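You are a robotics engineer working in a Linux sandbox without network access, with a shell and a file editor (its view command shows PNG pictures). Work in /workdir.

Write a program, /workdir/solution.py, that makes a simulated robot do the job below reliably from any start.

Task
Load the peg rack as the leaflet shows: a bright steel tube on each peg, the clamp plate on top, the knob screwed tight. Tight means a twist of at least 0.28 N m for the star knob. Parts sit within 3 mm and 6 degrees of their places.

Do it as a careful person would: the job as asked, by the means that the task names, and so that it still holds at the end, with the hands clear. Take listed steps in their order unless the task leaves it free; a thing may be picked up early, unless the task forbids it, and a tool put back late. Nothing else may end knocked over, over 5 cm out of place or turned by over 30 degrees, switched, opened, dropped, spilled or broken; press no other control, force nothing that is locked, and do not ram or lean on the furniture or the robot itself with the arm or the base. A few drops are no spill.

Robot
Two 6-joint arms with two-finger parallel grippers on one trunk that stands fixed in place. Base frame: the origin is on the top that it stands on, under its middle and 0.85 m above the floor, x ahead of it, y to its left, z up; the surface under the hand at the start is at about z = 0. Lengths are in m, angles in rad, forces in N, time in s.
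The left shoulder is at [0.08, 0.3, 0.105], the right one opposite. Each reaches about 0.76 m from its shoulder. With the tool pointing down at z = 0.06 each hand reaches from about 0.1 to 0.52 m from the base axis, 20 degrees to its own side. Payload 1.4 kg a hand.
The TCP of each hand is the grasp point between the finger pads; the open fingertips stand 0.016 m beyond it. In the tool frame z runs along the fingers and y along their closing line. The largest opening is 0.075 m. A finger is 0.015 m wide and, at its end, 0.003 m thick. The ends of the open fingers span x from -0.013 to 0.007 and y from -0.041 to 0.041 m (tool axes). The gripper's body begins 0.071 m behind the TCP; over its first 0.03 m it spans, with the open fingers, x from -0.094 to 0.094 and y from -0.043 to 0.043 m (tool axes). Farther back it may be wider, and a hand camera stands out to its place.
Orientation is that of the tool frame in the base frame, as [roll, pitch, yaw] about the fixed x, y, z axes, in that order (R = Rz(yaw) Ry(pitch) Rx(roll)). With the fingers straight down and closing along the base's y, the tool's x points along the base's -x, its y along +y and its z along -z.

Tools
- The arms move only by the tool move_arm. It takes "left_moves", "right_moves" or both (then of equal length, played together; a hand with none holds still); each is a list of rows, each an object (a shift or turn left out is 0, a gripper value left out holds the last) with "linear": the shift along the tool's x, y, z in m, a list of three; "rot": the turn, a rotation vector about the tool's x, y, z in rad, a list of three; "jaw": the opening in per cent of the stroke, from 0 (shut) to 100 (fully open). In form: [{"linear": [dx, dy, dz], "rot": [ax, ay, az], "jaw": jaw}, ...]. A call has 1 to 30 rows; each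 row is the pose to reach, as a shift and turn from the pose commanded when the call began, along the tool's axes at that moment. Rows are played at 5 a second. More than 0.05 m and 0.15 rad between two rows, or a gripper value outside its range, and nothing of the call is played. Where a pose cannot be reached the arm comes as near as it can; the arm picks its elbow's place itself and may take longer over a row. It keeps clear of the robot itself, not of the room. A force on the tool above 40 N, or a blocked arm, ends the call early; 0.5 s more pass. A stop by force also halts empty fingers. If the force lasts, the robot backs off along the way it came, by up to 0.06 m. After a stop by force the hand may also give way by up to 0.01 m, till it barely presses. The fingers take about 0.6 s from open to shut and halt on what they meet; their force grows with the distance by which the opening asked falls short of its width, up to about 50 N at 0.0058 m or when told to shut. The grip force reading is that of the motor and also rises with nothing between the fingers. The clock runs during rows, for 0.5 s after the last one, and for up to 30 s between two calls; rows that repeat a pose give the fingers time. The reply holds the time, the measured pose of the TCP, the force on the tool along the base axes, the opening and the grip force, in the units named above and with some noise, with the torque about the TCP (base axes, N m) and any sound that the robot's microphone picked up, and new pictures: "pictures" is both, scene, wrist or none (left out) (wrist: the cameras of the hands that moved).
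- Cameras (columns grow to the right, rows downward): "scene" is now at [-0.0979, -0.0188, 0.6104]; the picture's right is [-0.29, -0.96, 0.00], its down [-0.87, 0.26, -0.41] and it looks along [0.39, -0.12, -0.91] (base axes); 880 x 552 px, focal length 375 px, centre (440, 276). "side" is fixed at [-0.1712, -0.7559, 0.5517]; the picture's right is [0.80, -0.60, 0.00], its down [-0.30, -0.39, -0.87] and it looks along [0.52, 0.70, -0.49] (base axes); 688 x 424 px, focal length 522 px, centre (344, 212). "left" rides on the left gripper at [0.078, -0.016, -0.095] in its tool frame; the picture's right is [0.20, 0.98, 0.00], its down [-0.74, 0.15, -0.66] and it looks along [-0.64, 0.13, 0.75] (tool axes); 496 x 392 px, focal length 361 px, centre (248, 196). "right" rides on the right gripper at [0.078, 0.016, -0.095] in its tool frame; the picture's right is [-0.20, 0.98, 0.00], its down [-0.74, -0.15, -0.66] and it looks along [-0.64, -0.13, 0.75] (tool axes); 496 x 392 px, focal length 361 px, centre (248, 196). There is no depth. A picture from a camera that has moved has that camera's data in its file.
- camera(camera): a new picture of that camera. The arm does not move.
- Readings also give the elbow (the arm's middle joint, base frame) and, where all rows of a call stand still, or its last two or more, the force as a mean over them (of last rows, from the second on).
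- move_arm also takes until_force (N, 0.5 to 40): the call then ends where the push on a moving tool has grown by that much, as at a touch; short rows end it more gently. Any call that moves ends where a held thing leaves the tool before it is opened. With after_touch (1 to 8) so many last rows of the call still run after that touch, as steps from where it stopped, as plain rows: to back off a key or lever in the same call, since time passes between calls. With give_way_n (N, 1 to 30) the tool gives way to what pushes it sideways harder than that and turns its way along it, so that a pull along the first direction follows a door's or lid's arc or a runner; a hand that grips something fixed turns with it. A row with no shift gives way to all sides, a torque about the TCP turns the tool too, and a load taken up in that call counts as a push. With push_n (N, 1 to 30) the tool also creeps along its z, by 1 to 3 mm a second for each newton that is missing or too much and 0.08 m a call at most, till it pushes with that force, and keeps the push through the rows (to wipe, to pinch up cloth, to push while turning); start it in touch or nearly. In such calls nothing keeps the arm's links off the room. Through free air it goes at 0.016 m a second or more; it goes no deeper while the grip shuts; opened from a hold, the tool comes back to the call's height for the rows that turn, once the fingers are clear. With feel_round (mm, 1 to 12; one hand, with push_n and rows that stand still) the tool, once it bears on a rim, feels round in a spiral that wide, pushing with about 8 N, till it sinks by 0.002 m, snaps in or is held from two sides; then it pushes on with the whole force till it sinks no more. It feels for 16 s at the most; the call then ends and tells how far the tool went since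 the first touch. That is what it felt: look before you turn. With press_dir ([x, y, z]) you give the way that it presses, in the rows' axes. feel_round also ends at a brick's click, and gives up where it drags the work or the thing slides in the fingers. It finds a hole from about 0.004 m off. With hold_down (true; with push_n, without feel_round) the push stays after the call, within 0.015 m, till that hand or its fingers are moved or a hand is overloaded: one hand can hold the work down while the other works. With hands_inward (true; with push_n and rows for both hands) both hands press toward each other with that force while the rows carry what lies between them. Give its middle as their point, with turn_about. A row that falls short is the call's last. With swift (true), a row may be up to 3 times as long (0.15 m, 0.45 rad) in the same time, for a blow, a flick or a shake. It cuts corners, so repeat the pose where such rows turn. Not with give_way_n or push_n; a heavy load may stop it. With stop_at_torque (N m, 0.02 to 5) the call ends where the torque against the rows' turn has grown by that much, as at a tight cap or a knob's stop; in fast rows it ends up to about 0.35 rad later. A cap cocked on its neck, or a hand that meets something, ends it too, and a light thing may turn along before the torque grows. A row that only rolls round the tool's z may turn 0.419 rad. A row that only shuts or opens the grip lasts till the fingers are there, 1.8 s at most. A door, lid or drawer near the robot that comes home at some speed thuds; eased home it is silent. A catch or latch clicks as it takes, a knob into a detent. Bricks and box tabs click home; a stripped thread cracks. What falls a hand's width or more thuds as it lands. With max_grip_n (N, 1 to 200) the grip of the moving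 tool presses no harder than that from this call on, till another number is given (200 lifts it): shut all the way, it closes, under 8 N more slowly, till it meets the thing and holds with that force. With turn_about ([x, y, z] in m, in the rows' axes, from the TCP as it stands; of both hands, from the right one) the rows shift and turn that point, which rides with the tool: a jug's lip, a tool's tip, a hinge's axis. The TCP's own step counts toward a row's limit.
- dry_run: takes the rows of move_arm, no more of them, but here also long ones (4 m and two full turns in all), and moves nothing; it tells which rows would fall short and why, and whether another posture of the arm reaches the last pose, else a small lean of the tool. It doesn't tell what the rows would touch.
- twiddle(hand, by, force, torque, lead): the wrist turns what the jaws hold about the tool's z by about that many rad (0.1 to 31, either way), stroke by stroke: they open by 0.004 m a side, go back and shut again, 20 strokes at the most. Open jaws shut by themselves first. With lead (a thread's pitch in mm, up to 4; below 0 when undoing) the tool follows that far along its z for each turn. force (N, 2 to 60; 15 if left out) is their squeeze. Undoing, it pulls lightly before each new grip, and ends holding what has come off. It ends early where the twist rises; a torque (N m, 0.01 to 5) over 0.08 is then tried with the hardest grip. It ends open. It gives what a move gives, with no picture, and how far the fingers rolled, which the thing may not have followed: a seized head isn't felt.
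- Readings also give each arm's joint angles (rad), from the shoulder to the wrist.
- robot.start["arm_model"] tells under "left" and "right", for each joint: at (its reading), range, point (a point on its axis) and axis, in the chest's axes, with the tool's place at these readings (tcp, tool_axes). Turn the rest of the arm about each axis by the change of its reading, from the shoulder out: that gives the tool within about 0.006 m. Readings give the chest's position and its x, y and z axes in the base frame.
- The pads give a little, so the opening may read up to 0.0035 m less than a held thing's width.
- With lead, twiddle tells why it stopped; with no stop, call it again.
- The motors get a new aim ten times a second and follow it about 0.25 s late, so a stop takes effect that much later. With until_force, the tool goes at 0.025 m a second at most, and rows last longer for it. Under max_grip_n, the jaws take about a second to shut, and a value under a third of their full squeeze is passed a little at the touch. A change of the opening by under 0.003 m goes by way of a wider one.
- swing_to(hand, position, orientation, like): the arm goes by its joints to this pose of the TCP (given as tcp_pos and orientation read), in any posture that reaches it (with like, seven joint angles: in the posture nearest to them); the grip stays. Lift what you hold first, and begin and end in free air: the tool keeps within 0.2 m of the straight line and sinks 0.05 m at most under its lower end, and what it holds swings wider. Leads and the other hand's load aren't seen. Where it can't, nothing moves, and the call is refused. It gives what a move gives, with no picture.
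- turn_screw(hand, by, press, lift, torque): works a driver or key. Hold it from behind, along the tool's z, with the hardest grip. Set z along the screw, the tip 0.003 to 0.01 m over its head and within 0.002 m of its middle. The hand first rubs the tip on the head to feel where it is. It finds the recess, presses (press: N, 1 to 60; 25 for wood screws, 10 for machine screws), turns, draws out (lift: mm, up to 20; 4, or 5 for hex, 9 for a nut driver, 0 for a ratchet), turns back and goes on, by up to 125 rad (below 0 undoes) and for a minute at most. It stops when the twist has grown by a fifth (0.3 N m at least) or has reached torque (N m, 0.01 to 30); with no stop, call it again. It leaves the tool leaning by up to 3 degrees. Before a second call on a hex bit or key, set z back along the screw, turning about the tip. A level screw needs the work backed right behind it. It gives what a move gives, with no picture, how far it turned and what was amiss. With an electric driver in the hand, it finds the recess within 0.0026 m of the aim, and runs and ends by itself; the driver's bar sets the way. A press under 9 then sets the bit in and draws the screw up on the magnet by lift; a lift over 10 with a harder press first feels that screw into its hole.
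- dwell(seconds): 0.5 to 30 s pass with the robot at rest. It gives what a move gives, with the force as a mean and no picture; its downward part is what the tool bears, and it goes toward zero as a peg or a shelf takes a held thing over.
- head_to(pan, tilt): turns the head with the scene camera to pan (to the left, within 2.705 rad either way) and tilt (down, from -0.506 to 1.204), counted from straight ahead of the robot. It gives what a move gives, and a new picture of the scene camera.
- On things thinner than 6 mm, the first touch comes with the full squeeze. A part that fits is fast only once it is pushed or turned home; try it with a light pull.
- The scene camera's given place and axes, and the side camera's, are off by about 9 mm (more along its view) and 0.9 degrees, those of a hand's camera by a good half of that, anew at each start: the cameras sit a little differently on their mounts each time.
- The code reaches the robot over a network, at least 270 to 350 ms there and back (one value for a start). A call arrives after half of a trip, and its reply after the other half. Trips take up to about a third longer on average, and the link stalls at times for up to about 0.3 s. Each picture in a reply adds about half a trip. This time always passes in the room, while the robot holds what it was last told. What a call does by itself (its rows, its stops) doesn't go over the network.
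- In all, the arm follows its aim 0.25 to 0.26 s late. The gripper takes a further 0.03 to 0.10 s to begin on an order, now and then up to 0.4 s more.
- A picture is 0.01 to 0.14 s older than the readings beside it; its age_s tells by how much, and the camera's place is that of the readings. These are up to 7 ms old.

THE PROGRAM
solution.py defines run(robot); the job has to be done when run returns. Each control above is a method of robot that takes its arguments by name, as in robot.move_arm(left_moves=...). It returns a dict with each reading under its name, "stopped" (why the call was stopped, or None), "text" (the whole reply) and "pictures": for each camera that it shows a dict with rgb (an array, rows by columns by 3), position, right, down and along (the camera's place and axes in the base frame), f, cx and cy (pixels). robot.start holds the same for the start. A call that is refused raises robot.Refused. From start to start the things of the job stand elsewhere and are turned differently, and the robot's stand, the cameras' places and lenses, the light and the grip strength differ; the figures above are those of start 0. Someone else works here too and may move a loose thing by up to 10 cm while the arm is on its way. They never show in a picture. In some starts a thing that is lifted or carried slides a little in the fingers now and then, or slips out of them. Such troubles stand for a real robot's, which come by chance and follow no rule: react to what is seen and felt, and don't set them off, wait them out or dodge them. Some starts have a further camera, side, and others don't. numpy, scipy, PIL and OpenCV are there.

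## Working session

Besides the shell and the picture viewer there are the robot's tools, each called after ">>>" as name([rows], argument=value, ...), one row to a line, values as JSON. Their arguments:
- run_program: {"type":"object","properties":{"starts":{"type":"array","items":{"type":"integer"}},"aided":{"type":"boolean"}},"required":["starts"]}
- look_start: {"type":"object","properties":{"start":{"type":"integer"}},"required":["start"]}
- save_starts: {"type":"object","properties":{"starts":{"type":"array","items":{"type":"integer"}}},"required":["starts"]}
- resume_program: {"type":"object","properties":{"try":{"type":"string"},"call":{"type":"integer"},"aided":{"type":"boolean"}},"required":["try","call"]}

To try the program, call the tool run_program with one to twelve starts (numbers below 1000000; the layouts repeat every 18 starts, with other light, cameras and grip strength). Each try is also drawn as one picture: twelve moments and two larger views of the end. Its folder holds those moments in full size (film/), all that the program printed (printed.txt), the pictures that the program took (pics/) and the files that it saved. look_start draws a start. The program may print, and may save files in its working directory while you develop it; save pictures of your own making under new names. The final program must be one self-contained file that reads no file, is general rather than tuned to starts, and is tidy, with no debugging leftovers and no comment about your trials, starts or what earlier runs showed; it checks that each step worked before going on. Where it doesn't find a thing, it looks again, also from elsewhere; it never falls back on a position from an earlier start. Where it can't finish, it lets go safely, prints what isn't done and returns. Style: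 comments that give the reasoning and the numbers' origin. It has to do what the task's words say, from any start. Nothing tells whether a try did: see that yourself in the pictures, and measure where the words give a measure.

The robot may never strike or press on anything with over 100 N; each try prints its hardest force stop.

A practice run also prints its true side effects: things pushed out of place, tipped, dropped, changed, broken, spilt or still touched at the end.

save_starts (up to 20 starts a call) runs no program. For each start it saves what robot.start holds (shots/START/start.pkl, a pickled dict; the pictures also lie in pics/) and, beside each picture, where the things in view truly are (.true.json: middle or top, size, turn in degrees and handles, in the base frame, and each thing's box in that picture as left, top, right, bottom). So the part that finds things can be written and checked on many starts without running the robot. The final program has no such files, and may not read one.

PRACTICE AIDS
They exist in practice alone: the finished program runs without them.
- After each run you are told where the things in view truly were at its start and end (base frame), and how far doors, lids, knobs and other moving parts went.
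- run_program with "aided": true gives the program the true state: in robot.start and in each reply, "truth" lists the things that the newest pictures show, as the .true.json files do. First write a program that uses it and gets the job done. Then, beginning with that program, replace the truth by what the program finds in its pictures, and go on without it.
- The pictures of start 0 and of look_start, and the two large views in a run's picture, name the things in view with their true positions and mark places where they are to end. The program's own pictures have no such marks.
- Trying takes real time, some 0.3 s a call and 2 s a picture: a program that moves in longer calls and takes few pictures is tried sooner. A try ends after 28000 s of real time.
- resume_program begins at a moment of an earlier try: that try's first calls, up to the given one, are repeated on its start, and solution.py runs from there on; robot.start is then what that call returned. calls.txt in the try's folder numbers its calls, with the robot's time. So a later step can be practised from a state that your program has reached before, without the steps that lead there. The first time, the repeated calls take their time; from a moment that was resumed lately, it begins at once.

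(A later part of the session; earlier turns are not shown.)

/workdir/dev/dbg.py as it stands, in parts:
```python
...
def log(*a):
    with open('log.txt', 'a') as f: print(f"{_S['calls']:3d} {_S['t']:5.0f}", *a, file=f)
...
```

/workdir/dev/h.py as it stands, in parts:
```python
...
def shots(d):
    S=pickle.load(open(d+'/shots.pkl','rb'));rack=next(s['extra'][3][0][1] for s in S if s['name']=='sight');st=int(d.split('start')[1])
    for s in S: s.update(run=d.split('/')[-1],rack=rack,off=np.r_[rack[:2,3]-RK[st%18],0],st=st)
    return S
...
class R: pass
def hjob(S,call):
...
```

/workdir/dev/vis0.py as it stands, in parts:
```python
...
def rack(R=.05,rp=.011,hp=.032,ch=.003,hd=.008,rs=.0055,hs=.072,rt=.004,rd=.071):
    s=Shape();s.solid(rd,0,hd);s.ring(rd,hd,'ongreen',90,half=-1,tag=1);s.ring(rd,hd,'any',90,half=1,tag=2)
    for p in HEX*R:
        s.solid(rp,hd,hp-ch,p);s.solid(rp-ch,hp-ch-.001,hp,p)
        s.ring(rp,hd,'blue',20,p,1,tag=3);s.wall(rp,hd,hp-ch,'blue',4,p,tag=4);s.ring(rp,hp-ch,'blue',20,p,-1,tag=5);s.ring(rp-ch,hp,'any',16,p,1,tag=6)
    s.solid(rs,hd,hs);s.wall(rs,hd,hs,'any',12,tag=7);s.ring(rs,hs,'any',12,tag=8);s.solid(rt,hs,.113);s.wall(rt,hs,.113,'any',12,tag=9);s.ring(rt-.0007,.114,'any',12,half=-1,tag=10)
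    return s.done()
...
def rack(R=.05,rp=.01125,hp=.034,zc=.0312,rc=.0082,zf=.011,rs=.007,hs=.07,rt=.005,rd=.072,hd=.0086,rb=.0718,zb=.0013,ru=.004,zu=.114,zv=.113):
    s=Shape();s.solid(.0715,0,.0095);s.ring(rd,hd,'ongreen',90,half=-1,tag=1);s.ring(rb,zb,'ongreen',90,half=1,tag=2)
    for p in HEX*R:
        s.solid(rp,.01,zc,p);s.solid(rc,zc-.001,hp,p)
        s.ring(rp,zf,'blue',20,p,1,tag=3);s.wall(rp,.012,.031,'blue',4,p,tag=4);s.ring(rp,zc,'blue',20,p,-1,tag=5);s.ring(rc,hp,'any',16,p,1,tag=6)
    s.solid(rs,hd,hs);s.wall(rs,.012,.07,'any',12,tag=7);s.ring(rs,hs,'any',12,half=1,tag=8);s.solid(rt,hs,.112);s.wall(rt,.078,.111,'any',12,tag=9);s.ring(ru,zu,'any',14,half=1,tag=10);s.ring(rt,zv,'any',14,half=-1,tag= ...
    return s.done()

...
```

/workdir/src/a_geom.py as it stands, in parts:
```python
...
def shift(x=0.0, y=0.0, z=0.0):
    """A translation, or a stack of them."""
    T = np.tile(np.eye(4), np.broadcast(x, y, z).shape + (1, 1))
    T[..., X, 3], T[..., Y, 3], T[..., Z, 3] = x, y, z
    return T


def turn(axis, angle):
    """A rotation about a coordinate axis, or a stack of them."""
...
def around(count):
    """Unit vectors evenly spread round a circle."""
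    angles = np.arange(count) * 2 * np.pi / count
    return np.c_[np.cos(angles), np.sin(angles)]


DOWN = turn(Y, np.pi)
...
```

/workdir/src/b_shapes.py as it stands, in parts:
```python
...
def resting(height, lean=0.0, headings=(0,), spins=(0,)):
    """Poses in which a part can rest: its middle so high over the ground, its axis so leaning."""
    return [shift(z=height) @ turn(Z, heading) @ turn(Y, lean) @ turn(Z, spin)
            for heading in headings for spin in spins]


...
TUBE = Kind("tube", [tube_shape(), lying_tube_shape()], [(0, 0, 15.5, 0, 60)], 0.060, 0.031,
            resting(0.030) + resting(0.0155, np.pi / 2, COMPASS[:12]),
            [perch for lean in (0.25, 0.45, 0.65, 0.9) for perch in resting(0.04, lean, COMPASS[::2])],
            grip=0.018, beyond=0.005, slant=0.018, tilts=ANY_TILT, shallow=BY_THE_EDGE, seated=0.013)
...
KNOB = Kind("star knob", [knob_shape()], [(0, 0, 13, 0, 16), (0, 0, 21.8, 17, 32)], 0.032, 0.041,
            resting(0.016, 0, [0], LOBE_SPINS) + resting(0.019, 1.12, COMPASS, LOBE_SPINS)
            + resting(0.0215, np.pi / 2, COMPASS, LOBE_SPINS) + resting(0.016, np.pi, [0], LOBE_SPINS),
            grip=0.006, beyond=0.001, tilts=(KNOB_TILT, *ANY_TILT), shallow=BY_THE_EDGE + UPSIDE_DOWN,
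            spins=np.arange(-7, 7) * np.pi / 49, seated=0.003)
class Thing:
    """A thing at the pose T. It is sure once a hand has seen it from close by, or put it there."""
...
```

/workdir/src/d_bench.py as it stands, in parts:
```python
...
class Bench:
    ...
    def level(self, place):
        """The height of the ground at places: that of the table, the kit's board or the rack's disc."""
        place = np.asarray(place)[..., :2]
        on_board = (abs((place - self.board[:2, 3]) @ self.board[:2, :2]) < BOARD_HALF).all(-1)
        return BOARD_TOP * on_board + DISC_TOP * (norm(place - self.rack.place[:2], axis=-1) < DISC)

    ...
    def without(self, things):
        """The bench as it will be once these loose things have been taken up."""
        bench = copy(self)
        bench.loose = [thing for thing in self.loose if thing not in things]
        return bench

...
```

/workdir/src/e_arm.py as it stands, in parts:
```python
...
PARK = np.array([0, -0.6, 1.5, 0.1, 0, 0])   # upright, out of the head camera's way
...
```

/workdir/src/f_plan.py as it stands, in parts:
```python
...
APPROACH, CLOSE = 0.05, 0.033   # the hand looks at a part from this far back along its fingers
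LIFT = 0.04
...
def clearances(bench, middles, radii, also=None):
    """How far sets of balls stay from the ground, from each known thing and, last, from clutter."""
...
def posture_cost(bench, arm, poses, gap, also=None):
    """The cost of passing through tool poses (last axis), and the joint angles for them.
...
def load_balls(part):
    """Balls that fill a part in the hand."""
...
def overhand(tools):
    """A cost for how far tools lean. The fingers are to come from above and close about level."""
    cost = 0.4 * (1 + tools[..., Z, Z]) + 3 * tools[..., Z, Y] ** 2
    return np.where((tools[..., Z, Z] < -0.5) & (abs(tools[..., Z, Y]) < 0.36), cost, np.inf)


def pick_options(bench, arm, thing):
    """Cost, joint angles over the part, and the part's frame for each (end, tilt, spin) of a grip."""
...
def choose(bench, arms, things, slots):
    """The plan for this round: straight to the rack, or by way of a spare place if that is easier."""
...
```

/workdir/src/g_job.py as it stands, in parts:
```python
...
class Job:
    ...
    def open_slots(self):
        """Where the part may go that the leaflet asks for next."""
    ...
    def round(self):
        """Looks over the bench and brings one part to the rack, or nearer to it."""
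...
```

>>> run_program(starts=[3601,3605,3608,3612,3615,3616,3602,3609,3604,3613,3610,3607], aided=true)

```text
start 3601: the program ran to its end; ended at 1011 s after 397 calls; force stops 0; side effects: none; picture: runs/032_start3601/film.png
truly, at the start (base frame, m): bright tube middle [0.381, 0.001, 0.03], turned -71.0 degrees; bright tube middle [0.293, 0.035, 0.042], turned 124.0 degrees; bright tube middle [0.142, -0.05, 0.03], turned 128.0 degrees; bright tube middle [0.148, 0.094, 0.016], turned -155.0 degrees; bright tube middle [0.413, 0.139, 0.03], turned 81.0 degrees; bright tube middle [0.224, 0.209, 0.03], turned 171.0 degrees; clamp plate middle [0.275, -0.3, 0.031], turned -70.0 degrees; star knob middle [0.139, -0.389, 0.016], turned -56.0 degrees; black cylinder middle [0.461, -0.236, 0.059], turned 58.0 degrees; loose back film margin middle [0.423, 0.401, 0.169], turned to -0.0 degrees (shut -100.0, open 100.0); black cylinder middle [0.41, -0.183, 0.059], turned 21.0 degrees; black cylinder middle [0.512, -0.181, 0.059], turned 95.0 degrees; emergency stop button middle [0.287, 0.436, 0.145], slid to 0.0 (shut 0.0, open 0.005); wooden dowel middle [0.323, 0.44, 0.049], turned -55.0 degrees; black cylinder middle [0.46, -0.13, 0.059], turned -16.0 degrees; teach pendant middle [0.379, 0.522, 0.101], turned -90.0 degrees
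truly, at the end (base frame, m): bright tube middle [0.274, -0.18, 0.052], turned -82.0 degrees; bright tube middle [0.318, -0.106, 0.052], turned 46.0 degrees; bright tube middle [0.232, -0.106, 0.052], turned 109.0 degrees; bright tube middle [0.318, -0.156, 0.052], turned 169.0 degrees; bright tube middle [0.275, -0.08, 0.052], turned 51.0 degrees; bright tube middle [0.232, -0.155, 0.052], turned 56.0 degrees; clamp plate middle [0.274, -0.13, 0.091], turned -31.0 degrees; star knob middle [0.275, -0.131, 0.126], turned 80.0 degrees
truly, parts that move: loose back film margin turns from -100 (shut) to 100 (open) degrees: -0 at the start, -0 to -0 on the way, -0 at the end; emergency stop button slides from 0 (shut) to 5 (open) mm: 0 at the start, 0 to 0 on the way, 0 at the end; loose front film margin turns from -100 (shut) to 100 (open) degrees: 0.1 at the start, 0.1 to 0.1 on the way, 0.1 at the end
Setback: the right arm was stopped: it does not follow its rows
The rack is loaded and the knob is tight, at 0.53 N m.

start 3605: the program ran to its end; ended at 897 s after 368 calls; force stops 0; side effects: none; picture: runs/032_start3605/film.png
truly, at the start (base frame, m): bright tube middle [0.172, 0.193, 0.03], turned 123.0 degrees; bright tube middle [0.147, -0.033, 0.03], turned -179.0 degrees; bright tube middle [0.396, 0.24, 0.03], turned 12.0 degrees; bright tube middle [0.417, 0.123, 0.03], turned -177.0 degrees; bright tube middle [0.153, 0.025, 0.03], turned -144.0 degrees; bright tube middle [0.253, 0.33, 0.03], turned -38.0 degrees; clamp plate middle [0.204, -0.196, 0.028], turned 1.0 degrees; star knob middle [0.33, -0.187, 0.028], turned -57.0 degrees; black cylinder middle [0.461, -0.136, 0.059], turned 58.0 degrees; black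 cylinder middle [0.41, -0.083, 0.059], turned 21.0 degrees; black cylinder middle [0.512, -0.081, 0.059], turned 95.0 degrees; black cylinder middle [0.563, 0.078, 0.059], turned -90.0 degrees; black cylinder middle [0.46, -0.03, 0.059], turned -16.0 degrees; black cylinder middle [0.509, 0.024, 0.059], turned -53.0 degrees; peg rack middle [0.275, -0.03, 0.069], turned -90.0 degrees; green kit board middle [0.275, -0.03, 0.006], turned -90.0 degrees
truly, at the end (base frame, m): bright tube middle [0.231, -0.055, 0.052], turned 74.0 degrees; bright tube middle [0.275, -0.08, 0.052], turned 151.0 degrees; bright tube middle [0.275, 0.02, 0.052], turned -30.0 degrees; bright tube middle [0.319, -0.005, 0.052], turned 163.0 degrees; bright tube middle [0.232, -0.006, 0.052], turned -155.0 degrees; bright tube middle [0.318, -0.055, 0.052], turned -41.0 degrees; clamp plate middle [0.275, -0.031, 0.091], turned -30.0 degrees; star knob middle [0.275, -0.03, 0.126], turned -24.0 degrees
truly, parts that move: loose back film margin turns from -100 (shut) to 100 (open) degrees: -0 at the start, -0 to -0 on the way, -0 at the end; emergency stop button slides from 0 (shut) to 5 (open) mm: 0 at the start, 0 to 0 on the way, 0 at the end; loose front film margin turns from -100 (shut) to 100 (open) degrees: 0.1 at the start, 0.1 to 0.1 on the way, 0.1 at the end
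The rack is loaded and the knob is tight, at 0.44 N m.

start 3608: the program ran to its end; ended at 972 s after 386 calls; force stops 0; side effects: none; picture: runs/032_start3608/film.png
truly, at the start (base frame, m): bright tube middle [0.378, 0.109, 0.03], turned 87.0 degrees; bright tube middle [0.143, 0.162, 0.03], turned 2.0 degrees; bright tube middle [0.198, 0.213, 0.042], turned -50.0 degrees; bright tube middle [0.399, 0.198, 0.03], turned 125.0 degrees; bright tube middle [0.275, 0.096, 0.042], turned -178.0 degrees; bright tube middle [0.167, -0.048, 0.03], turned 130.0 degrees; clamp plate middle [0.345, -0.204, 0.028], turned -1.0 degrees; star knob middle [0.296, -0.382, 0.016], turned -161.0 degrees; black cylinder middle [0.461, -0.136, 0.059], turned 58.0 degrees; black cylinder middle [0.41, -0.083, 0.059], turned 21.0 degrees; black cylinder middle [0.512, -0.081, 0.059], turned 95.0 degrees; emergency stop button middle [0.287, 0.536, 0.145], slid to 0.0 (shut 0.0, open 0.005); black cylinder middle [0.563, 0.078, 0.059], turned -90.0 degrees; black cylinder middle [0.46, -0.03, 0.059], turned -16.0 degrees; black cylinder middle [0.509, 0.024, 0.059], turned -53.0 degrees; peg rack middle [0.275, -0.03, 0.069], turned -90.0 degrees
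truly, at the end (base frame, m): bright tube middle [0.275, 0.019, 0.052], turned 68.0 degrees; bright tube middle [0.273, -0.08, 0.052], turned -33.0 degrees; bright tube middle [0.317, -0.056, 0.052], turned -165.0 degrees; bright tube middle [0.231, -0.055, 0.052], turned 74.0 degrees; bright tube middle [0.317, -0.007, 0.052], turned 173.0 degrees; bright tube middle [0.232, -0.005, 0.052], turned 140.0 degrees; clamp plate middle [0.274, -0.031, 0.091], turned 29.0 degrees; star knob middle [0.274, -0.031, 0.126], turned -110.0 degrees
truly, parts that move: emergency stop button slides from 0 (shut) to 5 (open) mm: 0 at the start, 0 to 0 on the way, 0 at the end; loose back film margin turns from -100 (shut) to 100 (open) degrees: -0 at the start, -0 to -0 on the way, -0 at the end
Setback: the tube slipped out
The rack is loaded and the knob is tight, at 0.52 N m.

start 3612: the program ran to its end; ended at 980 s after 384 calls; force stops 0; side effects: none; picture: runs/032_start3612/film.png
truly, at the start (base frame, m): bright tube middle [0.373, 0.038, 0.03], turned 58.0 degrees; bright tube middle [0.165, 0.02, 0.03], turned 149.0 degrees; bright tube middle [0.198, 0.227, 0.03], turned 161.0 degrees; bright tube middle [0.335, 0.224, 0.03], turned -168.0 degrees; bright tube middle [0.178, 0.136, 0.03], turned 38.0 degrees; bright tube middle [0.407, 0.097, 0.03], turned -102.0 degrees; clamp plate middle [0.216, -0.333, 0.031], turned 33.0 degrees; star knob middle [0.239, -0.501, 0.016], turned -69.0 degrees; black cylinder middle [0.461, -0.236, 0.059], turned 58.0 degrees; loose back film margin middle [0.423, 0.401, 0.169], turned to -0.0 degrees (shut -100.0, open 100.0); black cylinder middle [0.41, -0.183, 0.059], turned 21.0 degrees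; black cylinder middle [0.512, -0.181, 0.059], turned 95.0 degrees; wooden dowel middle [0.323, 0.44, 0.049], turned -55.0 degrees; emergency stop button middle [0.287, 0.436, 0.145], slid to 0.0 (shut 0.0, open 0.005); black cylinder middle [0.46, -0.13, 0.059], turned -16.0 degrees; teach pendant middle [0.379, 0.522, 0.101], turned -90.0 degrees
truly, at the end (base frame, m): bright tube middle [0.23, -0.154, 0.052], turned 47.0 degrees; bright tube middle [0.275, -0.079, 0.052], turned 119.0 degrees; bright tube middle [0.317, -0.154, 0.052], turned 103.0 degrees; bright tube middle [0.273, -0.179, 0.052], turned 93.0 degrees; bright tube middle [0.319, -0.104, 0.052], turned -18.0 degrees; bright tube middle [0.232, -0.103, 0.052], turned -142.0 degrees; clamp plate middle [0.275, -0.129, 0.091], turned 90.0 degrees; star knob middle [0.274, -0.129, 0.126], turned 4.0 degrees
truly, parts that move: loose back film margin turns from -100 (shut) to 100 (open) degrees: -0 at the start, -0 to -0 on the way, -0 at the end; emergency stop button slides from 0 (shut) to 5 (open) mm: 0 at the start, 0 to 0 on the way, 0 at the end; loose front film margin turns from -100 (shut) to 100 (open) degrees: 0.1 at the start, 0.1 to 0.1 on the way, 0.1 at the end
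The rack is loaded and the knob is tight, at 0.52 N m.

start 3615: the program ran to its end; ended at 927 s after 362 calls; force stops 0; side effects: none; picture: runs/032_start3615/film.png
truly, at the start (base frame, m): bright tube middle [0.382, 0.049, 0.03], turned 81.0 degrees; bright tube middle [0.315, 0.259, 0.03], turned 110.0 degrees; bright tube middle [0.152, 0.12, 0.03], turned -57.0 degrees; bright tube middle [0.346, 0.121, 0.042], turned -131.0 degrees; bright tube middle [0.139, 0.003, 0.03], turned -25.0 degrees; bright tube middle [0.405, 0.134, 0.03], turned 158.0 degrees; clamp plate middle [0.275, -0.25, 0.031], turned -70.0 degrees; star knob middle [0.331, -0.382, 0.028], turned 158.0 degrees; black cylinder middle [0.461, -0.186, 0.059], turned 58.0 degrees; black cylinder middle [0.41, -0.133, 0.059], turned 21.0 degrees; black cylinder middle [0.512, -0.131, 0.059], turned 95.0 degrees; black cylinder middle [0.46, -0.08, 0.059], turned -16.0 degrees; peg rack middle [0.275, -0.08, 0.069], turned -90.0 degrees; teach pendant middle [0.379, 0.572, 0.101], turned -90.0 degrees; green kit board middle [0.275, -0.08, 0.006], turned -90.0 degrees; red fixture board middle [0.478, 0.544, 0.072], turned -88.0 degrees
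truly, at the end (base frame, m): bright tube middle [0.317, -0.056, 0.052], turned 60.0 degrees; bright tube middle [0.317, -0.105, 0.052], turned 76.0 degrees; bright tube middle [0.274, -0.13, 0.052], turned -159.0 degrees; bright tube middle [0.23, -0.105, 0.052], turned -174.0 degrees; bright tube middle [0.231, -0.054, 0.052], turned -44.0 degrees; bright tube middle [0.274, -0.03, 0.052], turned 130.0 degrees; clamp plate middle [0.274, -0.08, 0.091], turned -30.0 degrees; star knob middle [0.274, -0.08, 0.126], turned -146.0 degrees
truly, parts that move: loose back film margin turns from -100 (shut) to 100 (open) degrees: -0 at the start, -0 to -0 on the way, -0 at the end; emergency stop button slides from 0 (shut) to 5 (open) mm: 0 at the start, 0 to 0 on the way, 0 at the end; loose front film margin turns from -100 (shut) to 100 (open) degrees: 0.1 at the start, 0.1 to 0.1 on the way, 0.1 at the end
Setback: the clamp plate is not as it was seen
The rack is loaded and the knob is tight, at 0.49 N m.

start 3616: the program ran to its end; ended at 924 s after 361 calls; force stops 0; side effects: none; picture: runs/032_start3616/film.png
truly, at the start (base frame, m): bright tube middle [0.289, 0.227, 0.042], turned 162.0 degrees; bright tube middle [0.168, -0.064, 0.03], turned 10.0 degrees; bright tube middle [0.14, -0.013, 0.03], turned 178.0 degrees; bright tube middle [0.152, 0.087, 0.016], turned 89.0 degrees; bright tube middle [0.262, 0.17, 0.042], turned -151.0 degrees; bright tube middle [0.219, 0.263, 0.042], turned -95.0 degrees; clamp plate middle [0.33, -0.208, 0.031], turned 89.0 degrees; star knob middle [0.196, -0.198, 0.028], turned -19.0 degrees; black cylinder middle [0.461, -0.136, 0.059], turned 58.0 degrees; black cylinder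 middle [0.41, -0.083, 0.059], turned 21.0 degrees; black cylinder middle [0.512, -0.081, 0.059], turned 95.0 degrees; emergency stop button middle [0.287, 0.536, 0.145], slid to 0.0 (shut 0.0, open 0.005); wooden dowel middle [0.323, 0.54, 0.049], turned -55.0 degrees; black cylinder middle [0.46, -0.03, 0.059], turned -16.0 degrees; black cylinder middle [0.563, 0.078, 0.059], turned -90.0 degrees; black cylinder middle [0.509, 0.024, 0.059], turned -53.0 degrees
truly, at the end (base frame, m): bright tube middle [0.317, -0.006, 0.052], turned 132.0 degrees; bright tube middle [0.231, -0.006, 0.052], turned 9.0 degrees; bright tube middle [0.231, -0.056, 0.052], turned 155.0 degrees; bright tube middle [0.317, -0.056, 0.052], turned 81.0 degrees; bright tube middle [0.274, 0.019, 0.052], turned -170.0 degrees; bright tube middle [0.273, -0.081, 0.052], turned -119.0 degrees; clamp plate middle [0.274, -0.031, 0.091], turned 149.0 degrees; star knob middle [0.274, -0.031, 0.126], turned -25.0 degrees
truly, parts that move: emergency stop button slides from 0 (shut) to 5 (open) mm: 0 at the start, 0 to 0 on the way, 0 at the end; loose back film margin turns from -100 (shut) to 100 (open) degrees: -0 at the start, -0 to -0 on the way, -0 at the end; loose front film margin turns from -100 (shut) to 100 (open) degrees: 0.1 at the start, 0.1 to 0.1 on the way, 0.1 at the end
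The rack is loaded and the knob is tight, at 0.53 N m.

start 3602: the program ran to its end; ended at 1032 s after 411 calls; force stops 0; side effects: none; picture: runs/032_start3602/film.png
truly, at the start (base frame, m): bright tube middle [0.357, 0.02, 0.016], turned 92.0 degrees; bright tube middle [0.325, 0.161, 0.03], turned 47.0 degrees; bright tube middle [0.263, 0.021, 0.042], turned 66.0 degrees; bright tube middle [0.25, 0.237, 0.03], turned 39.0 degrees; bright tube middle [0.175, -0.017, 0.042], turned 134.0 degrees; bright tube middle [0.128, 0.053, 0.03], turned -16.0 degrees; clamp plate middle [0.262, -0.292, 0.031], turned 6.0 degrees; star knob middle [0.232, -0.413, 0.028], turned 12.0 degrees; black cylinder middle [0.411, -0.236, 0.059], turned 58.0 degrees; black cylinder middle [0.36, -0.183, 0.059], turned 21.0 degrees; black cylinder middle [0.462, -0.181, 0.059], turned 95.0 degrees; black cylinder middle [0.41, -0.13, 0.059], turned -16.0 degrees; peg rack middle [0.225, -0.13, 0.069], turned -90.0 degrees; emergency stop button middle [0.237, 0.436, 0.145], slid to 0.0 (shut 0.0, open 0.005); green kit board middle [0.225, -0.13, 0.006], turned -90.0 degrees; red fixture board middle [0.428, 0.494, 0.072], turned -88.0 degrees
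truly, at the end (base frame, m): bright tube middle [0.267, -0.155, 0.052], turned 65.0 degrees; bright tube middle [0.181, -0.154, 0.052], turned -49.0 degrees; bright tube middle [0.267, -0.105, 0.052], turned 126.0 degrees; bright tube middle [0.223, -0.18, 0.052], turned -16.0 degrees; bright tube middle [0.224, -0.08, 0.052], turned 114.0 degrees; bright tube middle [0.18, -0.105, 0.052], turned -35.0 degrees; clamp plate middle [0.224, -0.13, 0.091], turned 30.0 degrees; star knob middle [0.224, -0.13, 0.126], turned 79.0 degrees
truly, parts that move: emergency stop button slides from 0 (shut) to 5 (open) mm: 0 at the start, 0 to 0 on the way, 0 at the end
The rack is loaded and the knob is tight, at 0.45 N m.

start 3609: the program ran to its end; ended at 1006 s after 384 calls; force stops 0; side effects: none; picture: runs/032_start3609/film.png
truly, at the start (base frame, m): bright tube middle [0.405, -0.211, 0.03], turned -23.0 degrees; bright tube middle [0.333, -0.074, 0.016], turned -177.0 degrees; bright tube middle [0.224, -0.077, 0.03], turned -28.0 degrees; bright tube middle [0.389, -0.391, 0.03], turned 19.0 degrees; bright tube middle [0.142, -0.184, 0.03], turned 40.0 degrees; bright tube middle [0.175, -0.275, 0.03], turned 149.0 degrees; clamp plate middle [0.165, -0.595, 0.026], turned 95.0 degrees; star knob middle [0.287, -0.77, 0.021], turned 8.0 degrees; teach pendant middle [0.379, 0.222, 0.101], turned -90.0 degrees; black cylinder middle [0.509, -0.376, 0.059], turned -53.0 degrees; loose front film margin middle [0.283, 0.211, 0.072], turned to 0.1 degrees (shut -100.0, open 100.0); black cylinder middle [0.46, -0.43, 0.059], turned -16.0 degrees; black cylinder middle [0.563, -0.322, 0.059], turned -90.0 degrees; red fixture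 board middle [0.478, 0.194, 0.072], turned -88.0 degrees; emergency stop button middle [0.287, 0.136, 0.145], slid to 0.0 (shut 0.0, open 0.005); loose back film margin middle [0.423, 0.101, 0.169], turned to -0.0 degrees (shut -100.0, open 100.0)
truly, at the end (base frame, m): bright tube middle [0.318, -0.404, 0.052], turned -64.0 degrees; bright tube middle [0.318, -0.454, 0.052], turned -135.0 degrees; bright tube middle [0.274, -0.479, 0.052], turned -127.0 degrees; bright tube middle [0.274, -0.38, 0.052], turned -1.0 degrees; bright tube middle [0.231, -0.454, 0.052], turned -112.0 degrees; bright tube middle [0.23, -0.404, 0.052], turned 170.0 degrees; clamp plate middle [0.274, -0.43, 0.091], turned 150.0 degrees; star knob middle [0.274, -0.43, 0.126], turned -178.0 degrees
truly, parts that move: loose front film margin turns from -100 (shut) to 100 (open) degrees: 0.1 at the start, 0.1 to 0.1 on the way, 0.1 at the end; emergency stop button slides from 0 (shut) to 5 (open) mm: 0 at the start, 0 to 0 on the way, 0 at the end; loose back film margin turns from -100 (shut) to 100 (open) degrees: -0 at the start, -0 to -0 on the way, -0 at the end
The rack is loaded and the knob is tight, at 0.53 N m.

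start 3604: the program ran to its end; ended at 1132 s after 440 calls; force stops 0; side effects: none; picture: runs/032_start3604/film.png
truly, at the start (base frame, m): bright tube middle [0.387, 0.138, 0.03], turned -143.0 degrees; bright tube middle [0.136, -0.158, 0.03], turned 171.0 degrees; bright tube middle [0.38, 0.241, 0.03], turned 115.0 degrees; bright tube middle [0.146, 0.053, 0.016], turned 97.0 degrees; bright tube middle [0.397, -0.054, 0.03], turned 17.0 degrees; bright tube middle [0.33, 0.047, 0.042], turned -89.0 degrees; clamp plate middle [0.328, -0.384, 0.026], turned -90.0 degrees; star knob middle [0.178, -0.387, 0.019], turned 42.0 degrees; black cylinder middle [0.461, -0.186, 0.059], turned 58.0 degrees; black cylinder middle [0.41, -0.133, 0.059], turned 21.0 degrees; black cylinder middle [0.512, -0.131, 0.059], turned 95.0 degrees; black cylinder middle [0.46, -0.08, 0.059], turned -16.0 degrees; peg rack middle [0.275, -0.08, 0.069], turned -90.0 degrees; teach pendant middle [0.379, 0.572, 0.101], turned -90.0 degrees; green kit board middle [0.275, -0.08, 0.006], turned -90.0 degrees; red fixture board middle [0.478, 0.544, 0.072], turned -88.0 degrees
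truly, at the end (base frame, m): bright tube middle [0.232, -0.054, 0.052], turned 179.0 degrees; bright tube middle [0.231, -0.104, 0.052], turned 151.0 degrees; bright tube middle [0.275, -0.129, 0.052], turned 68.0 degrees; bright tube middle [0.318, -0.105, 0.052], turned -2.0 degrees; bright tube middle [0.275, -0.03, 0.052], turned -33.0 degrees; bright tube middle [0.318, -0.054, 0.052], turned -110.0 degrees; clamp plate middle [0.275, -0.079, 0.091], turned -151.0 degrees; star knob middle [0.275, -0.079, 0.126], turned 174.0 degrees
truly, parts that move: loose back film margin turns from -100 (shut) to 100 (open) degrees: -0 at the start, -0 to -0 on the way, -0 at the end; emergency stop button slides from 0 (shut) to 5 (open) mm: 0 at the start, 0 to 0 on the way, 0 at the end; loose front film margin turns from -100 (shut) to 100 (open) degrees: 0.1 at the start, 0.1 to 0.1 on the way, 0.1 at the end
Setback: the tube is not as it was seen
Setback: the left arm was stopped: stopped in row 9 (left hand): the held thing left the tool; the commanded pose is now the measured one
The rack is loaded and the knob is tight, at 0.53 N m.

start 3613: the program ran to its end; ended at 1061 s after 406 calls; force stops 0; side effects: none; picture: runs/032_start3613/film.png
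truly, at the start (base frame, m): bright tube middle [0.373, 0.134, 0.03], turned 149.0 degrees; bright tube middle [0.163, -0.271, 0.03], turned -56.0 degrees; bright tube middle [0.416, 0.004, 0.03], turned 12.0 degrees; bright tube middle [0.151, 0.019, 0.016], turned 93.0 degrees; bright tube middle [0.208, 0.228, 0.03], turned -3.0 degrees; bright tube middle [0.299, 0.231, 0.03], turned -177.0 degrees; clamp plate middle [0.328, -0.375, 0.031], turned 150.0 degrees; star knob middle [0.142, -0.134, 0.016], turned 46.0 degrees; black cylinder middle [0.461, -0.236, 0.059], turned 58.0 degrees; loose back film margin middle [0.423, 0.401, 0.169], turned to -0.0 degrees (shut -100.0, open 100.0); black cylinder middle [0.41, -0.183, 0.059], turned 21.0 degrees; black cylinder middle [0.512, -0.181, 0.059], turned 95.0 degrees; emergency stop button middle [0.287, 0.436, 0.145], slid to 0.0 (shut 0.0, open 0.005); black cylinder middle [0.46, -0.13, 0.059], turned -16.0 degrees; teach pendant middle [0.379, 0.522, 0.101], turned -90.0 degrees; peg rack middle [0.275, -0.13, 0.069], turned -90.0 degrees
truly, at the end (base frame, m): bright tube middle [0.274, -0.08, 0.052], turned 117.0 degrees; bright tube middle [0.23, -0.155, 0.052], turned 141.0 degrees; bright tube middle [0.317, -0.106, 0.052], turned 0.0 degrees; bright tube middle [0.317, -0.156, 0.052], turned 80.0 degrees; bright tube middle [0.23, -0.105, 0.052], turned -104.0 degrees; bright tube middle [0.273, -0.181, 0.052], turned 134.0 degrees; clamp plate middle [0.273, -0.13, 0.091], turned -150.0 degrees; star knob middle [0.274, -0.13, 0.126], turned -21.0 degrees
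truly, parts that move: loose back film margin turns from -100 (shut) to 100 (open) degrees: -0 at the start, -0 to -0 on the way, -0 at the end; emergency stop button slides from 0 (shut) to 5 (open) mm: 0 at the start, 0 to 0 on the way, 0 at the end; loose front film margin turns from -100 (shut) to 100 (open) degrees: 0.1 at the start, 0.1 to 0.1 on the way, 0.1 at the end
Setback: the tube is not as it was seen
The rack is loaded and the knob is tight, at 0.51 N m.

start 3610: the program ran to its end; ended at 1149 s after 429 calls; force stops 0; side effects: none; picture: runs/032_start3610/film.png
truly, at the start (base frame, m): bright tube middle [0.218, -0.094, 0.03], turned 84.0 degrees; bright tube middle [0.281, -0.563, 0.042], turned 13.0 degrees; bright tube middle [0.162, -0.145, 0.03], turned -62.0 degrees; bright tube middle [0.407, -0.318, 0.016], turned -91.0 degrees; bright tube middle [0.396, -0.146, 0.016], turned -7.0 degrees; bright tube middle [0.416, -0.192, 0.03], turned 132.0 degrees; clamp plate middle [0.168, -0.605, 0.027], turned -175.0 degrees; star knob middle [0.298, -0.776, 0.016], turned 101.0 degrees; teach pendant middle [0.379, 0.222, 0.101], turned -90.0 degrees; black cylinder middle [0.509, -0.376, 0.059], turned -53.0 degrees; loose front film margin middle [0.283, 0.211, 0.072], turned to 0.1 degrees (shut -100.0, open 100.0); black cylinder middle [0.46, -0.43, 0.059], turned -16.0 degrees; red fixture board middle [0.478, 0.194, 0.072], turned -88.0 degrees; black cylinder middle [0.563, -0.322, 0.059], turned -90.0 degrees; emergency stop button middle [0.287, 0.136, 0.145], slid to 0.0 (shut 0.0, open 0.005); loose back film margin middle [0.423, 0.101, 0.169], turned to -0.0 degrees (shut -100.0, open 100.0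)
truly, at the end (base frame, m): bright tube middle [0.231, -0.455, 0.052], turned -3.0 degrees; bright tube middle [0.274, -0.479, 0.052], turned 26.0 degrees; bright tube middle [0.274, -0.38, 0.052], turned -141.0 degrees; bright tube middle [0.231, -0.404, 0.052], turned 23.0 degrees; bright tube middle [0.317, -0.455, 0.052], turned -171.0 degrees; bright tube middle [0.318, -0.406, 0.052], turned 92.0 degrees; clamp plate middle [0.274, -0.43, 0.091], turned -30.0 degrees; star knob middle [0.275, -0.43, 0.126], turned 152.0 degrees
truly, parts that move: loose front film margin turns from -100 (shut) to 100 (open) degrees: 0.1 at the start, 0.1 to 0.1 on the way, 0.1 at the end; emergency stop button slides from 0 (shut) to 5 (open) mm: 0 at the start, 0 to 0 on the way, 0 at the end; loose back film margin turns from -100 (shut) to 100 (open) degrees: -0 at the start, -0 to -0 on the way, -0 at the end; control box main switch turns from 0 (shut) to 90 (open) degrees: 0 at the start, 0 to 0 on the way, 0 at the end
Setback: the right arm was stopped: stopped in row 11 (right hand): the held thing left the tool; the commanded pose is now the measured one
The rack is loaded and the knob is tight, at 0.49 N m.

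start 3607: the program ran to its end; ended at 1190 s after 452 calls; force stops 0; side effects: none; picture: runs/032_start3607/film.png
truly, at the start (base frame, m): bright tube middle [0.354, 0.161, 0.016], turned -87.0 degrees; bright tube middle [0.265, 0.313, 0.042], turned 8.0 degrees; bright tube middle [0.301, 0.377, 0.03], turned -32.0 degrees; bright tube middle [0.108, -0.105, 0.03], turned -49.0 degrees; bright tube middle [0.112, 0.155, 0.016], turned 101.0 degrees; bright tube middle [0.101, 0.092, 0.03], turned -114.0 degrees; clamp plate middle [0.225, -0.15, 0.031], turned -70.0 degrees; star knob middle [0.182, -0.33, 0.016], turned 72.0 degrees; black cylinder middle [0.513, 0.128, 0.059], turned -90.0 degrees; black cylinder middle [0.411, -0.086, 0.059], turned 58.0 degrees; black cylinder middle [0.459, 0.074, 0.059], turned -53.0 degrees; bath rack leaflet middle [0.646, -0.218, 0.133], turned -93.0 degrees; black cylinder middle [0.36, -0.033, 0.059], turned 21.0 degrees; black cylinder middle [0.462, -0.031, 0.059], turned 95.0 degrees; black cylinder middle [0.41, 0.02, 0.059], turned -16.0 degrees; wooden dowel middle [0.273, 0.59, 0.049], turned -55.0 degrees
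truly, at the end (base frame, m): bright tube middle [0.267, -0.006, 0.052], turned 21.0 degrees; bright tube middle [0.224, 0.07, 0.052], turned -59.0 degrees; bright tube middle [0.181, -0.004, 0.052], turned -175.0 degrees; bright tube middle [0.224, -0.031, 0.052], turned -12.0 degrees; bright tube middle [0.267, 0.044, 0.052], turned -174.0 degrees; bright tube middle [0.18, 0.045, 0.052], turned -122.0 degrees; clamp plate middle [0.224, 0.02, 0.091], turned -30.0 degrees; star knob middle [0.224, 0.02, 0.126], turned -169.0 degrees
truly, parts that move: loose back film margin turns from -100 (shut) to 100 (open) degrees: -0 at the start, -0 to -0 on the way, -0 at the end; emergency stop button slides from 0 (shut) to 5 (open) mm: 0 at the start, 0 to 0 on the way, 0 at the end; loose front film margin turns from -100 (shut) to 100 (open) degrees: 0.1 at the start, 0.1 to 0.1 on the way, 0.1 at the end
Setback: the right arm was stopped: stopped in row 9 (right hand): the held thing left the tool; the commanded pose is now the measured one
Setback: the left arm was stopped: stopped in row 1 (left hand): the held thing left the tool; the commanded pose is now the measured one
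Setback: the clamp plate slipped out
The rack is loaded and the knob is tight, at 0.50 N m.
```

```bash
cd /workdir; cp -r src good/src_032; python3 dev/drops.py 032 | uniq | cut -c1-150; dev/C 032_start3601 4 200; dev/C 032_start3608 3 170;  dev/C 032_start3607 3 170 | tail -5; python3 - <<'E'
import pickle,re
L=[l for l in open('runs/032_start3601/log.txt') if 'SETBACK' in l];c=int(L[0].split()[0])
T=pickle.load(open('runs/032_start3601/trail.pkl','rb'));print(T[c-2][2]['text'][:500]);print(T[c-3][2]['right_joint angles'],T[c-2][2]['right_joint angles'],len(T[c-2][1]['right_moves']))
E
```

```text
032 3604 97 REAL dt 4 [ 96 215 130] [('tube', 99, 312, 30, 0)]
032 3607 16 REAL dt 4 [-65  53 133] [('tube', -112, 69, 30, 0)]
032 3607 79 REAL dt 3 [ 38 300 109] []
032 3610 100 REAL dt 5 [-17 257  71] [('tube', 13, 196, 28, 90)]
171 518 PLAN star knob right [0.143 -0.388 0.016] [0. -0. 1.] -> True [0.281 -0.124 0.135] [0. 0. 1.] (3.09, 2.85, 0.14, -5) [-0.81 -0.6 2.43 1.23 -0.13 -1.04] [0.72 0.04 1.63 1.35 -0.13 -0.65]
  176 540 again True [(1.03, ([5.6, 0.7, 1.5]), ([-0., -0., 1.]))]
  176 540 replan (1.72, 1.49, 0.14, -5) [-7. -2. 16. 13. -12. -7.]
  178 545 REPLY move_arm None ["right hand out of reach, approached as far as the arm can: row 4 (row 4: the arm would meet the robot's body; short by 0.005 m and 0.017 rad)"]
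  179 546 SETBACK the right arm was stopped: it does not follow its rows
114 333 PLAN tube left [0.201 0.216 0.042] [-0. 0. 1.] -> True [0.327 -0.05 0.052] [0. 0. 1.] (0.97, 0.26, 0.63, -18) [-0.64 -0.52 2.26 1.25 -0.25 -0.97] [-0.94 0.63 1.04
  117 344 again True [(0.98, ([-0.4, -0.1, 0.2]), ([-0. , -0.01, 1. ]))]
  117 344 replan (1.33, 0.62, 0.63, -18) [0. 1. -1. -2. 1. -16.]
  120 350 grip 0.0311 55.7
  121 352 SETBACK the tube slipped out
218 665 PLAN clamp plate left [0.231 -0.153 0.032] [-0. -0. 1.] -> True [0.231 0.018 0.091] [0. 0. 1.] (0.97, 0.79, 0.12, 0) [-1.34 0.77 0.81 1.46 0.01 1.92] [-1.22 0.18 
  224 683 again True [(1.05, ([1.2, -0.5, 2.1]), ([0. , 0.01, 1. ]))]
  224 683 replan (1.17, 0.99, 0.12, 0) [1. 0. -3. -13. 7. -5.]
  227 690 grip 0.0303 51.2
  228 691 SETBACK the clamp plate slipped out
time_s: 544.9
left_tcp_pos: [0.3078, 0.3032, 0.6154]
left_orientation: [0.0, 1.0, 0.014]
left_ft_force: [0.6, 0.7, 2.1]
left_ft_torque: [-0.05, 0.07, -0.03]
left_finger_gap: 0.0747
left_gripper_force: 0.1
left_joint angles: [-0.01, -0.607, 0.0, 1.497, 0.11, 1.573, -0.002]
left_elbow: [-0.0701, 0.2981, 0.3211]
right_tcp_pos: [0.1402, -0.3999, 0.0649]
right_orientation: [-3.115, 0.164, -2.89]
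right_ft_force: [-0.7, -0.4, 2.0]
right_ft_torque: [0.01, 0.07, 0.04]
right_finger_gap: 0.067
right_grippe
[-0.761, -0.567, 0.0, 2.478, 1.143, 1.443, -1.004] [-0.766, -0.595, 0.0, 2.463, 1.166, 1.445, -1.009] 6
```

```bash
cd /workdir/dev; export OMP_NUM_THREADS=1 OPENBLAS_NUM_THREADS=1; cat > t63.py <<'E'
from h import *
kind=(TUBE,KNOB)[int(sys.argv[1])];N=int(sys.argv[2]);R=np.random.default_rng(1);out=[]
for st in 3605,3602,3609,3607:
    S=shots(f'/workdir/runs/032_start{st}');cs=[s['call'] for s in S if s['name']=='survey']
    j,v,s=hjob(S,cs[-1] if kind is KNOB else cs[3]);b=j.bench;del S
    base=[t for t in b.loose if t.kind is not KNOB or kind is TUBE]
    for a in j.arms:a.viewpoints=[PARK]*3
    arms=j.arms[1:] if st==3609 else j.arms;n=0
    while n<N:
        b.loose=list(base);d=np.array([R.normal(0,.085),R.uniform(-.38,.12)*(1 if kind is KNOB else -1),0]);p=b.rack.place+d
        if kind is KNOB: rest=[resting(.019,1.12,[R.uniform(0,7)]),resting(.0215,np.pi/2,[R.uniform(0,7)]),resting(.016,np.pi)][R.choice(3,p=[.45,.35,.2])][0]
        else: rest=resting(.0155,np.pi/2,[R.uniform(0,7)])[0]
        t=Thing(kind,shift(*p[:2],b.level(p))@rest);B=load_balls(t);g=clearances(b,B[:,:3],B[:,3]/1.1)
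        if g[1:].min()<0 or np.ptp(b.level(B[:,None,:2]+around(8)*.01))>0: continue
        n+=1;b.loose.append(t);t0=time.time();pl=choose(b,arms,[t],j.open_slots())
        out.append(pl.info[1] if pl else np.inf)
        if not pl or pl.info[1]>3.5: print(st%18,(d[:2]*1000).round(),t.T[:3,2].round(1),pl and (pl.arm.hand[0],pl.info),'%.0fs'%(time.time()-t0),flush=True)
out=np.array(out);print(kind.name,'none',np.isinf(out).mean(),'>3.5',(out>3.5).mean())
E
(timeout 560 python3 t63.py 0 12 > /tmp/o0 2>&1 &) ; timeout 560 python3 t63.py 1 12; cat /tmp/o0
```

```text
5 [ -27. -376.] [ 0.  0. -1.] ('r', (8.86, 3.99, 0.14, -140)) 14s
2 [ 104. -108.] [0.2 0.9 0.4] None 12s
9 [-108.  101.] [ 0.6 -0.8  0. ] None 8s
9 [-107. -112.] [ 0.  0. -1.] None 10s
9 [  53. -334.] [0.8 0.4 0.4] None 8s
7 [-19. -92.] [ 0.7 -0.5  0.4] ('r', (8.83, 4.7, 0.0, -70)) 14s
star knob none 0.08333333333333333 >3.5 0.125
5 [ 29. -95.] [0.5 0.8 0. ] ('r', (6.47, 4.0, 0.65, 59)) 6s
2 [-137.   99.] [-0.9  0.4  0. ] None 6s
2 [172.  79.] [-0.4  0.9  0. ] ('l', (6.87, 5.15, 0.18, 50)) 6s
2 [ 53. 334.] [0.9 0.4 0. ] None 6s
9 [-93. 109.] [0.1 1.  0. ] None 4s
7 [ -0. 330.] [-1.  -0.2  0. ] None 5s
7 [-102.  355.] [ 0.1 -1.   0. ] ('l', (12.49, 10.77, 0.14, -50)) 5s
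7 [-24. 379.] [0.4 0.9 0. ] ('l', (11.35, 7.02, 0.1, 110)) 5s
tube none 0.08333333333333333 >3.5 0.16666666666666666
```

```bash
cd /workdir/dev; export OMP_NUM_THREADS=1 OPENBLAS_NUM_THREADS=1; cat > t64.py <<'E'
from h import *
kind=(TUBE,KNOB)[int(sys.argv[1])];N=int(sys.argv[2]);R=np.random.default_rng(2);out=[];bad=[]
for st in 3605,3602,3609,3607,3613:
    S=shots(f'/workdir/runs/032_start{st}');cs=[s['call'] for s in S if s['name']=='survey']
    j,v,s=hjob(S,cs[-1] if kind is KNOB else cs[4]);b=j.bench;del S
    base=[t for t in b.loose if t.kind is not kind]
    for a in j.arms:a.viewpoints=[PARK]*3
    arms=j.arms[1:] if st==3609 else j.arms;n=0
    while n<N:
        b.loose=list(base);d=np.array([R.normal(0,.085),R.uniform(-.38,.12)*(1 if kind is KNOB else -1),0]);p=b.rack.place+d
        if kind is KNOB: rest=[resting(.019,1.12,[R.uniform(0,7)]),resting(.0215,np.pi/2,[R.uniform(0,7)]),resting(.016,np.pi)][R.choice(3,p=[.45,.35,.2])][0]
        else: rest=resting(.0155,np.pi/2,[R.uniform(0,7)])[0]
        t=Thing(kind,shift(*p[:2],b.level(p))@rest);B=load_balls(t);g=clearances(b,B[:,:3],B[:,3]/1.1)
        if g[1:].min()<0 or np.ptp(b.level(B[:,None,:2]+around(8)*.01))>0: continue
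        n+=1;b.loose.append(t);c=min(pick_options(b,a,t)[0].min() for a in arms);out.append(c)
        if c>3: print(st%18,(d[:2]*1000).round(),p[:2].round(2),t.T[:3,2].round(1),round(c,1),'clutter',g[-1].round(3),flush=True);bad.append((st,t.T))
out=np.array(out);print(kind.name,'none',np.isinf(out).mean(),'>3',(out>3).mean());pickle.dump(bad,open(f'/workdir/dev/bad{sys.argv[1]}.pkl','wb'))
E
timeout 560 python3 t64.py 0 40 > /tmp/o0 2>&1 & timeout 560 python3 t64.py 1 40; wait; cat /tmp/o0
```

```text
5 [-115.  -77.] [ 0.16 -0.11] [ 0.  0. -1.] 3.1 clutter 0.114
5 [-147. -207.] [ 0.13 -0.24] [-0.  -0.9  0.4] inf clutter 0.195
5 [125.   8.] [ 0.4  -0.03] [ 0.  0. -1.] 3.7 clutter 0.019
5 [189.  45.] [0.47 0.01] [ 0.  0. -1.] inf clutter 0.003
2 [-106. -282.] [ 0.12 -0.42] [-0.7  0.7  0. ] 6.6 clutter 0.249
2 [-165. -251.] [ 0.06 -0.39] [-0.3  0.8  0.4] inf clutter 0.281
2 [-60. -95.] [ 0.17 -0.23] [0.4 0.9 0. ] inf clutter 0.117
2 [-145.  -48.] [ 0.08 -0.18] [0.8 0.5 0.4] 10.9 clutter 0.117
2 [-143.  -85.] [ 0.08 -0.22] [ 0.  0. -1.] 29.6 clutter 0.154
2 [-20.  94.] [ 0.21 -0.04] [-0.9 -0.3  0. ] inf clutter 0.132
2 [-149.   44.] [ 0.08 -0.09] [ 0.  0. -1.] 3.2 clutter 0.037
2 [-105.  -41.] [ 0.12 -0.18] [-0.7 -0.5  0.4] inf clutter 0.131
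2 [-113. -252.] [ 0.11 -0.39] [-0.8  0.3  0.4] 13.6 clutter 0.256
2 [ 115. -277.] [ 0.34 -0.41] [ 0.  0. -1.] 3.1 clutter 0.137
2 [112.  23.] [ 0.34 -0.11] [0.6 0.7 0.4] 3.5 clutter 0.026
9 [ 133. -287.] [ 0.41 -0.71] [ 0.  0. -1.] 3.1 clutter 0.13
9 [ 264. -227.] [ 0.54 -0.65] [0.6 0.8 0. ] inf clutter 0.001
9 [ -30. -355.] [ 0.25 -0.78] [ 0.  0. -1.] 3.1 clutter 0.163
7 [ 168. -167.] [ 0.4  -0.15] [0.7 0.5 0.4] 6.3 clutter 0.018
7 [-61.  73.] [0.17 0.09] [0.8 0.4 0.4] inf clutter 0.11
7 [133.  30.] [0.36 0.05] [ 0.8 -0.5  0.4] inf clutter 0.016
7 [-104.  119.] [0.13 0.14] [ 0.7 -0.6  0.4] 3.7 clutter 0.106
7 [29. 91.] [0.26 0.11] [-0.9  0.4  0. ] 4.6 clutter 0.112
7 [-262. -159.] [-0.03 -0.14] [ 0.  0. -1.] 3.2 clutter 0.06
7 [ -54. -332.] [ 0.18 -0.31] [ 0.  0. -1.] 4.7 clutter 0.003
13 [ 105. -109.] [ 0.38 -0.25] [ 0.  0. -1.] 5.7 clutter 0.014
13 [-159. -106.] [ 0.12 -0.24] [-0.5  0.8  0.4] inf clutter 0.186
13 [ 262. -278.] [ 0.54 -0.42] [ 0.  0. -1.] 3.0 clutter 0.017
13 [-105.  -55.] [ 0.17 -0.19] [0.8 0.6 0. ] 5.4 clutter 0.158
13 [117.  20.] [ 0.4  -0.12] [-0.9 -0.1  0.4] inf clutter 0.023
13 [-112. -139.] [ 0.17 -0.28] [ 0.  0. -1.] 16.0 clutter 0.187
star knob none 0.055 >3 0.155
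5 [-208.   80.] [0.07 0.04] [ 0.4 -0.9  0. ] 6.5 clutter 0.009
5 [-77. 325.] [0.2  0.29] [0.9 0.4 0. ] inf clutter 0.03
5 [-194.   57.] [0.08 0.02] [0. 1. 0.] 4.6 clutter 0.009
5 [-82. 355.] [0.2  0.32] [-0.9 -0.5  0. ] inf clutter 0.009
2 [-148.  352.] [0.08 0.22] [-1.  -0.2  0. ] inf clutter 0.088
2 [-105.  -57.] [ 0.12 -0.19] [0.2 1.  0. ] 13.0 clutter 0.134
2 [-77. 357.] [0.15 0.22] [-0.1 -1.   0. ] 3.6 clutter 0.05
2 [154.  34.] [ 0.38 -0.1 ] [-0.9 -0.5  0. ] inf clutter 0.007
2 [-139.  -46.] [ 0.09 -0.18] [ 0.1 -1.   0. ] 10.8 clutter 0.103
2 [-130.  -48.] [ 0.1  -0.18] [-0.1 -1.   0. ] 8.1 clutter 0.111
9 [223. 358.] [ 0.5  -0.06] [ 0.7 -0.7  0. ] 3.9 clutter 0.042
9 [-115.   62.] [ 0.16 -0.36] [-0.9  0.4  0. ] inf clutter 0.174
9 [-181.  243.] [ 0.09 -0.18] [ 0.6 -0.8  0. ] 13.6 clutter 0.121
7 [-138.  173.] [0.09 0.19] [-0.4  0.9  0. ] 12.8 clutter 0.035
7 [-118.  154.] [0.11 0.17] [0.3 0.9 0. ] 6.2 clutter 0.022
7 [-138.  161.] [0.09 0.18] [-0.9  0.4  0. ] 8.3 clutter 0.026
7 [-246. -116.] [-0.01 -0.1 ] [-0.4  0.9  0. ] inf clutter 0.009
7 [-134.  -57.] [ 0.1  -0.04] [-1.   0.2  0. ] 4.6 clutter 0.003
7 [-138.  158.] [0.09 0.18] [ 0.5 -0.9  0. ] 4.4 clutter 0.026
13 [-168.   22.] [ 0.11 -0.12] [-0.7 -0.7  0. ] inf clutter 0.08
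13 [ 73. 371.] [0.35 0.23] [-0.3  0.9  0. ] 5.6 clutter 0.007
13 [-162.  -68.] [ 0.12 -0.21] [-0.8  0.5  0. ] 11.0 clutter 0.138
13 [-100.  -39.] [ 0.18 -0.18] [0.1 1.  0. ] inf clutter 0.157
13 [112. 370.] [0.39 0.23] [-0.8  0.6  0. ] inf clutter 0.015
13 [-139.  -45.] [ 0.14 -0.18] [ 1.  -0.1  0. ] inf clutter 0.137
tube none 0.05 >3 0.125
```

```bash
cd /workdir/dev; export OMP_NUM_THREADS=1 OPENBLAS_NUM_THREADS=1; cat > t65.py <<'E'
from h import *
kind=(TUBE,KNOB)[int(sys.argv[1])];bad=pickle.load(open(f'/workdir/dev/bad{sys.argv[1]}.pkl','rb'));out=[]
for st in 3605,3602,3609,3607,3613:
    S=shots(f'/workdir/runs/032_start{st}');cs=[s['call'] for s in S if s['name']=='survey']
    j,v,s=hjob(S,cs[-1] if kind is KNOB else cs[4]);b=j.bench;del S
    base=[t for t in b.loose if t.kind is not kind]
    arms=j.arms[1:] if st==3609 else j.arms
    for s_,T in bad:
        if s_!=st: continue
        t=Thing(kind,T);b.loose=base+[t];c=min(pick_options(b,a,t)[0].min() for a in arms)
        if T[2,2]<-.9: continue
        ax=T[:2,2];tools=shift(*t.place)@turn(Z,np.arctan2(-ax[0],ax[1])+np.array([0,np.pi]))[:,None]@turn(Y,np.radians(np.arange(-60,61,10)))@DOWN@shift(z=-.005)
        poses=np.stack([tools,tools@shift(z=-APPROACH/2),shift(z=LIFT)@tools,tools@shift(z=-APPROACH)],-3)
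        e=min((posture_cost(b.without([t]),a,poses,.072 if kind is TUBE else .054)[0]+overhand(tools)).min() for a in arms)
        out.append((round(c,1),round(e,1)))
print(kind.name,out)
E
python3 t65.py 0 > /tmp/o0 2>&1 & python3 t65.py 1; wait; cat /tmp/o0
```

```text
star knob [(inf, inf), (6.6, 9.6), (inf, inf), (inf, inf), (10.9, inf), (inf, 0.0), (inf, inf), (13.6, 19.6), (3.5, inf), (inf, inf), (6.3, inf), (inf, inf), (inf, inf), (3.7, 0.9), (4.6, 0.0), (inf, inf), (5.4, inf), (inf, 3.7)]
tube [(6.5, 1.1), (inf, 0.4), (4.6, inf), (inf, 0.4), (inf, 22.1), (13.0, inf), (3.6, 2.0), (inf, inf), (10.8, inf), (8.1, inf), (3.9, 0.6), (inf, inf), (13.6, 8.1), (12.8, 27.9), (6.2, 3.8), (8.3, inf), (inf, 5.5), (4.6, 4.6), (4.4, 20.1), (inf, 0.4), (5.6, inf), (11.0, inf), (inf, 1.7), (inf, 4.5), (inf, 5.3)]
```

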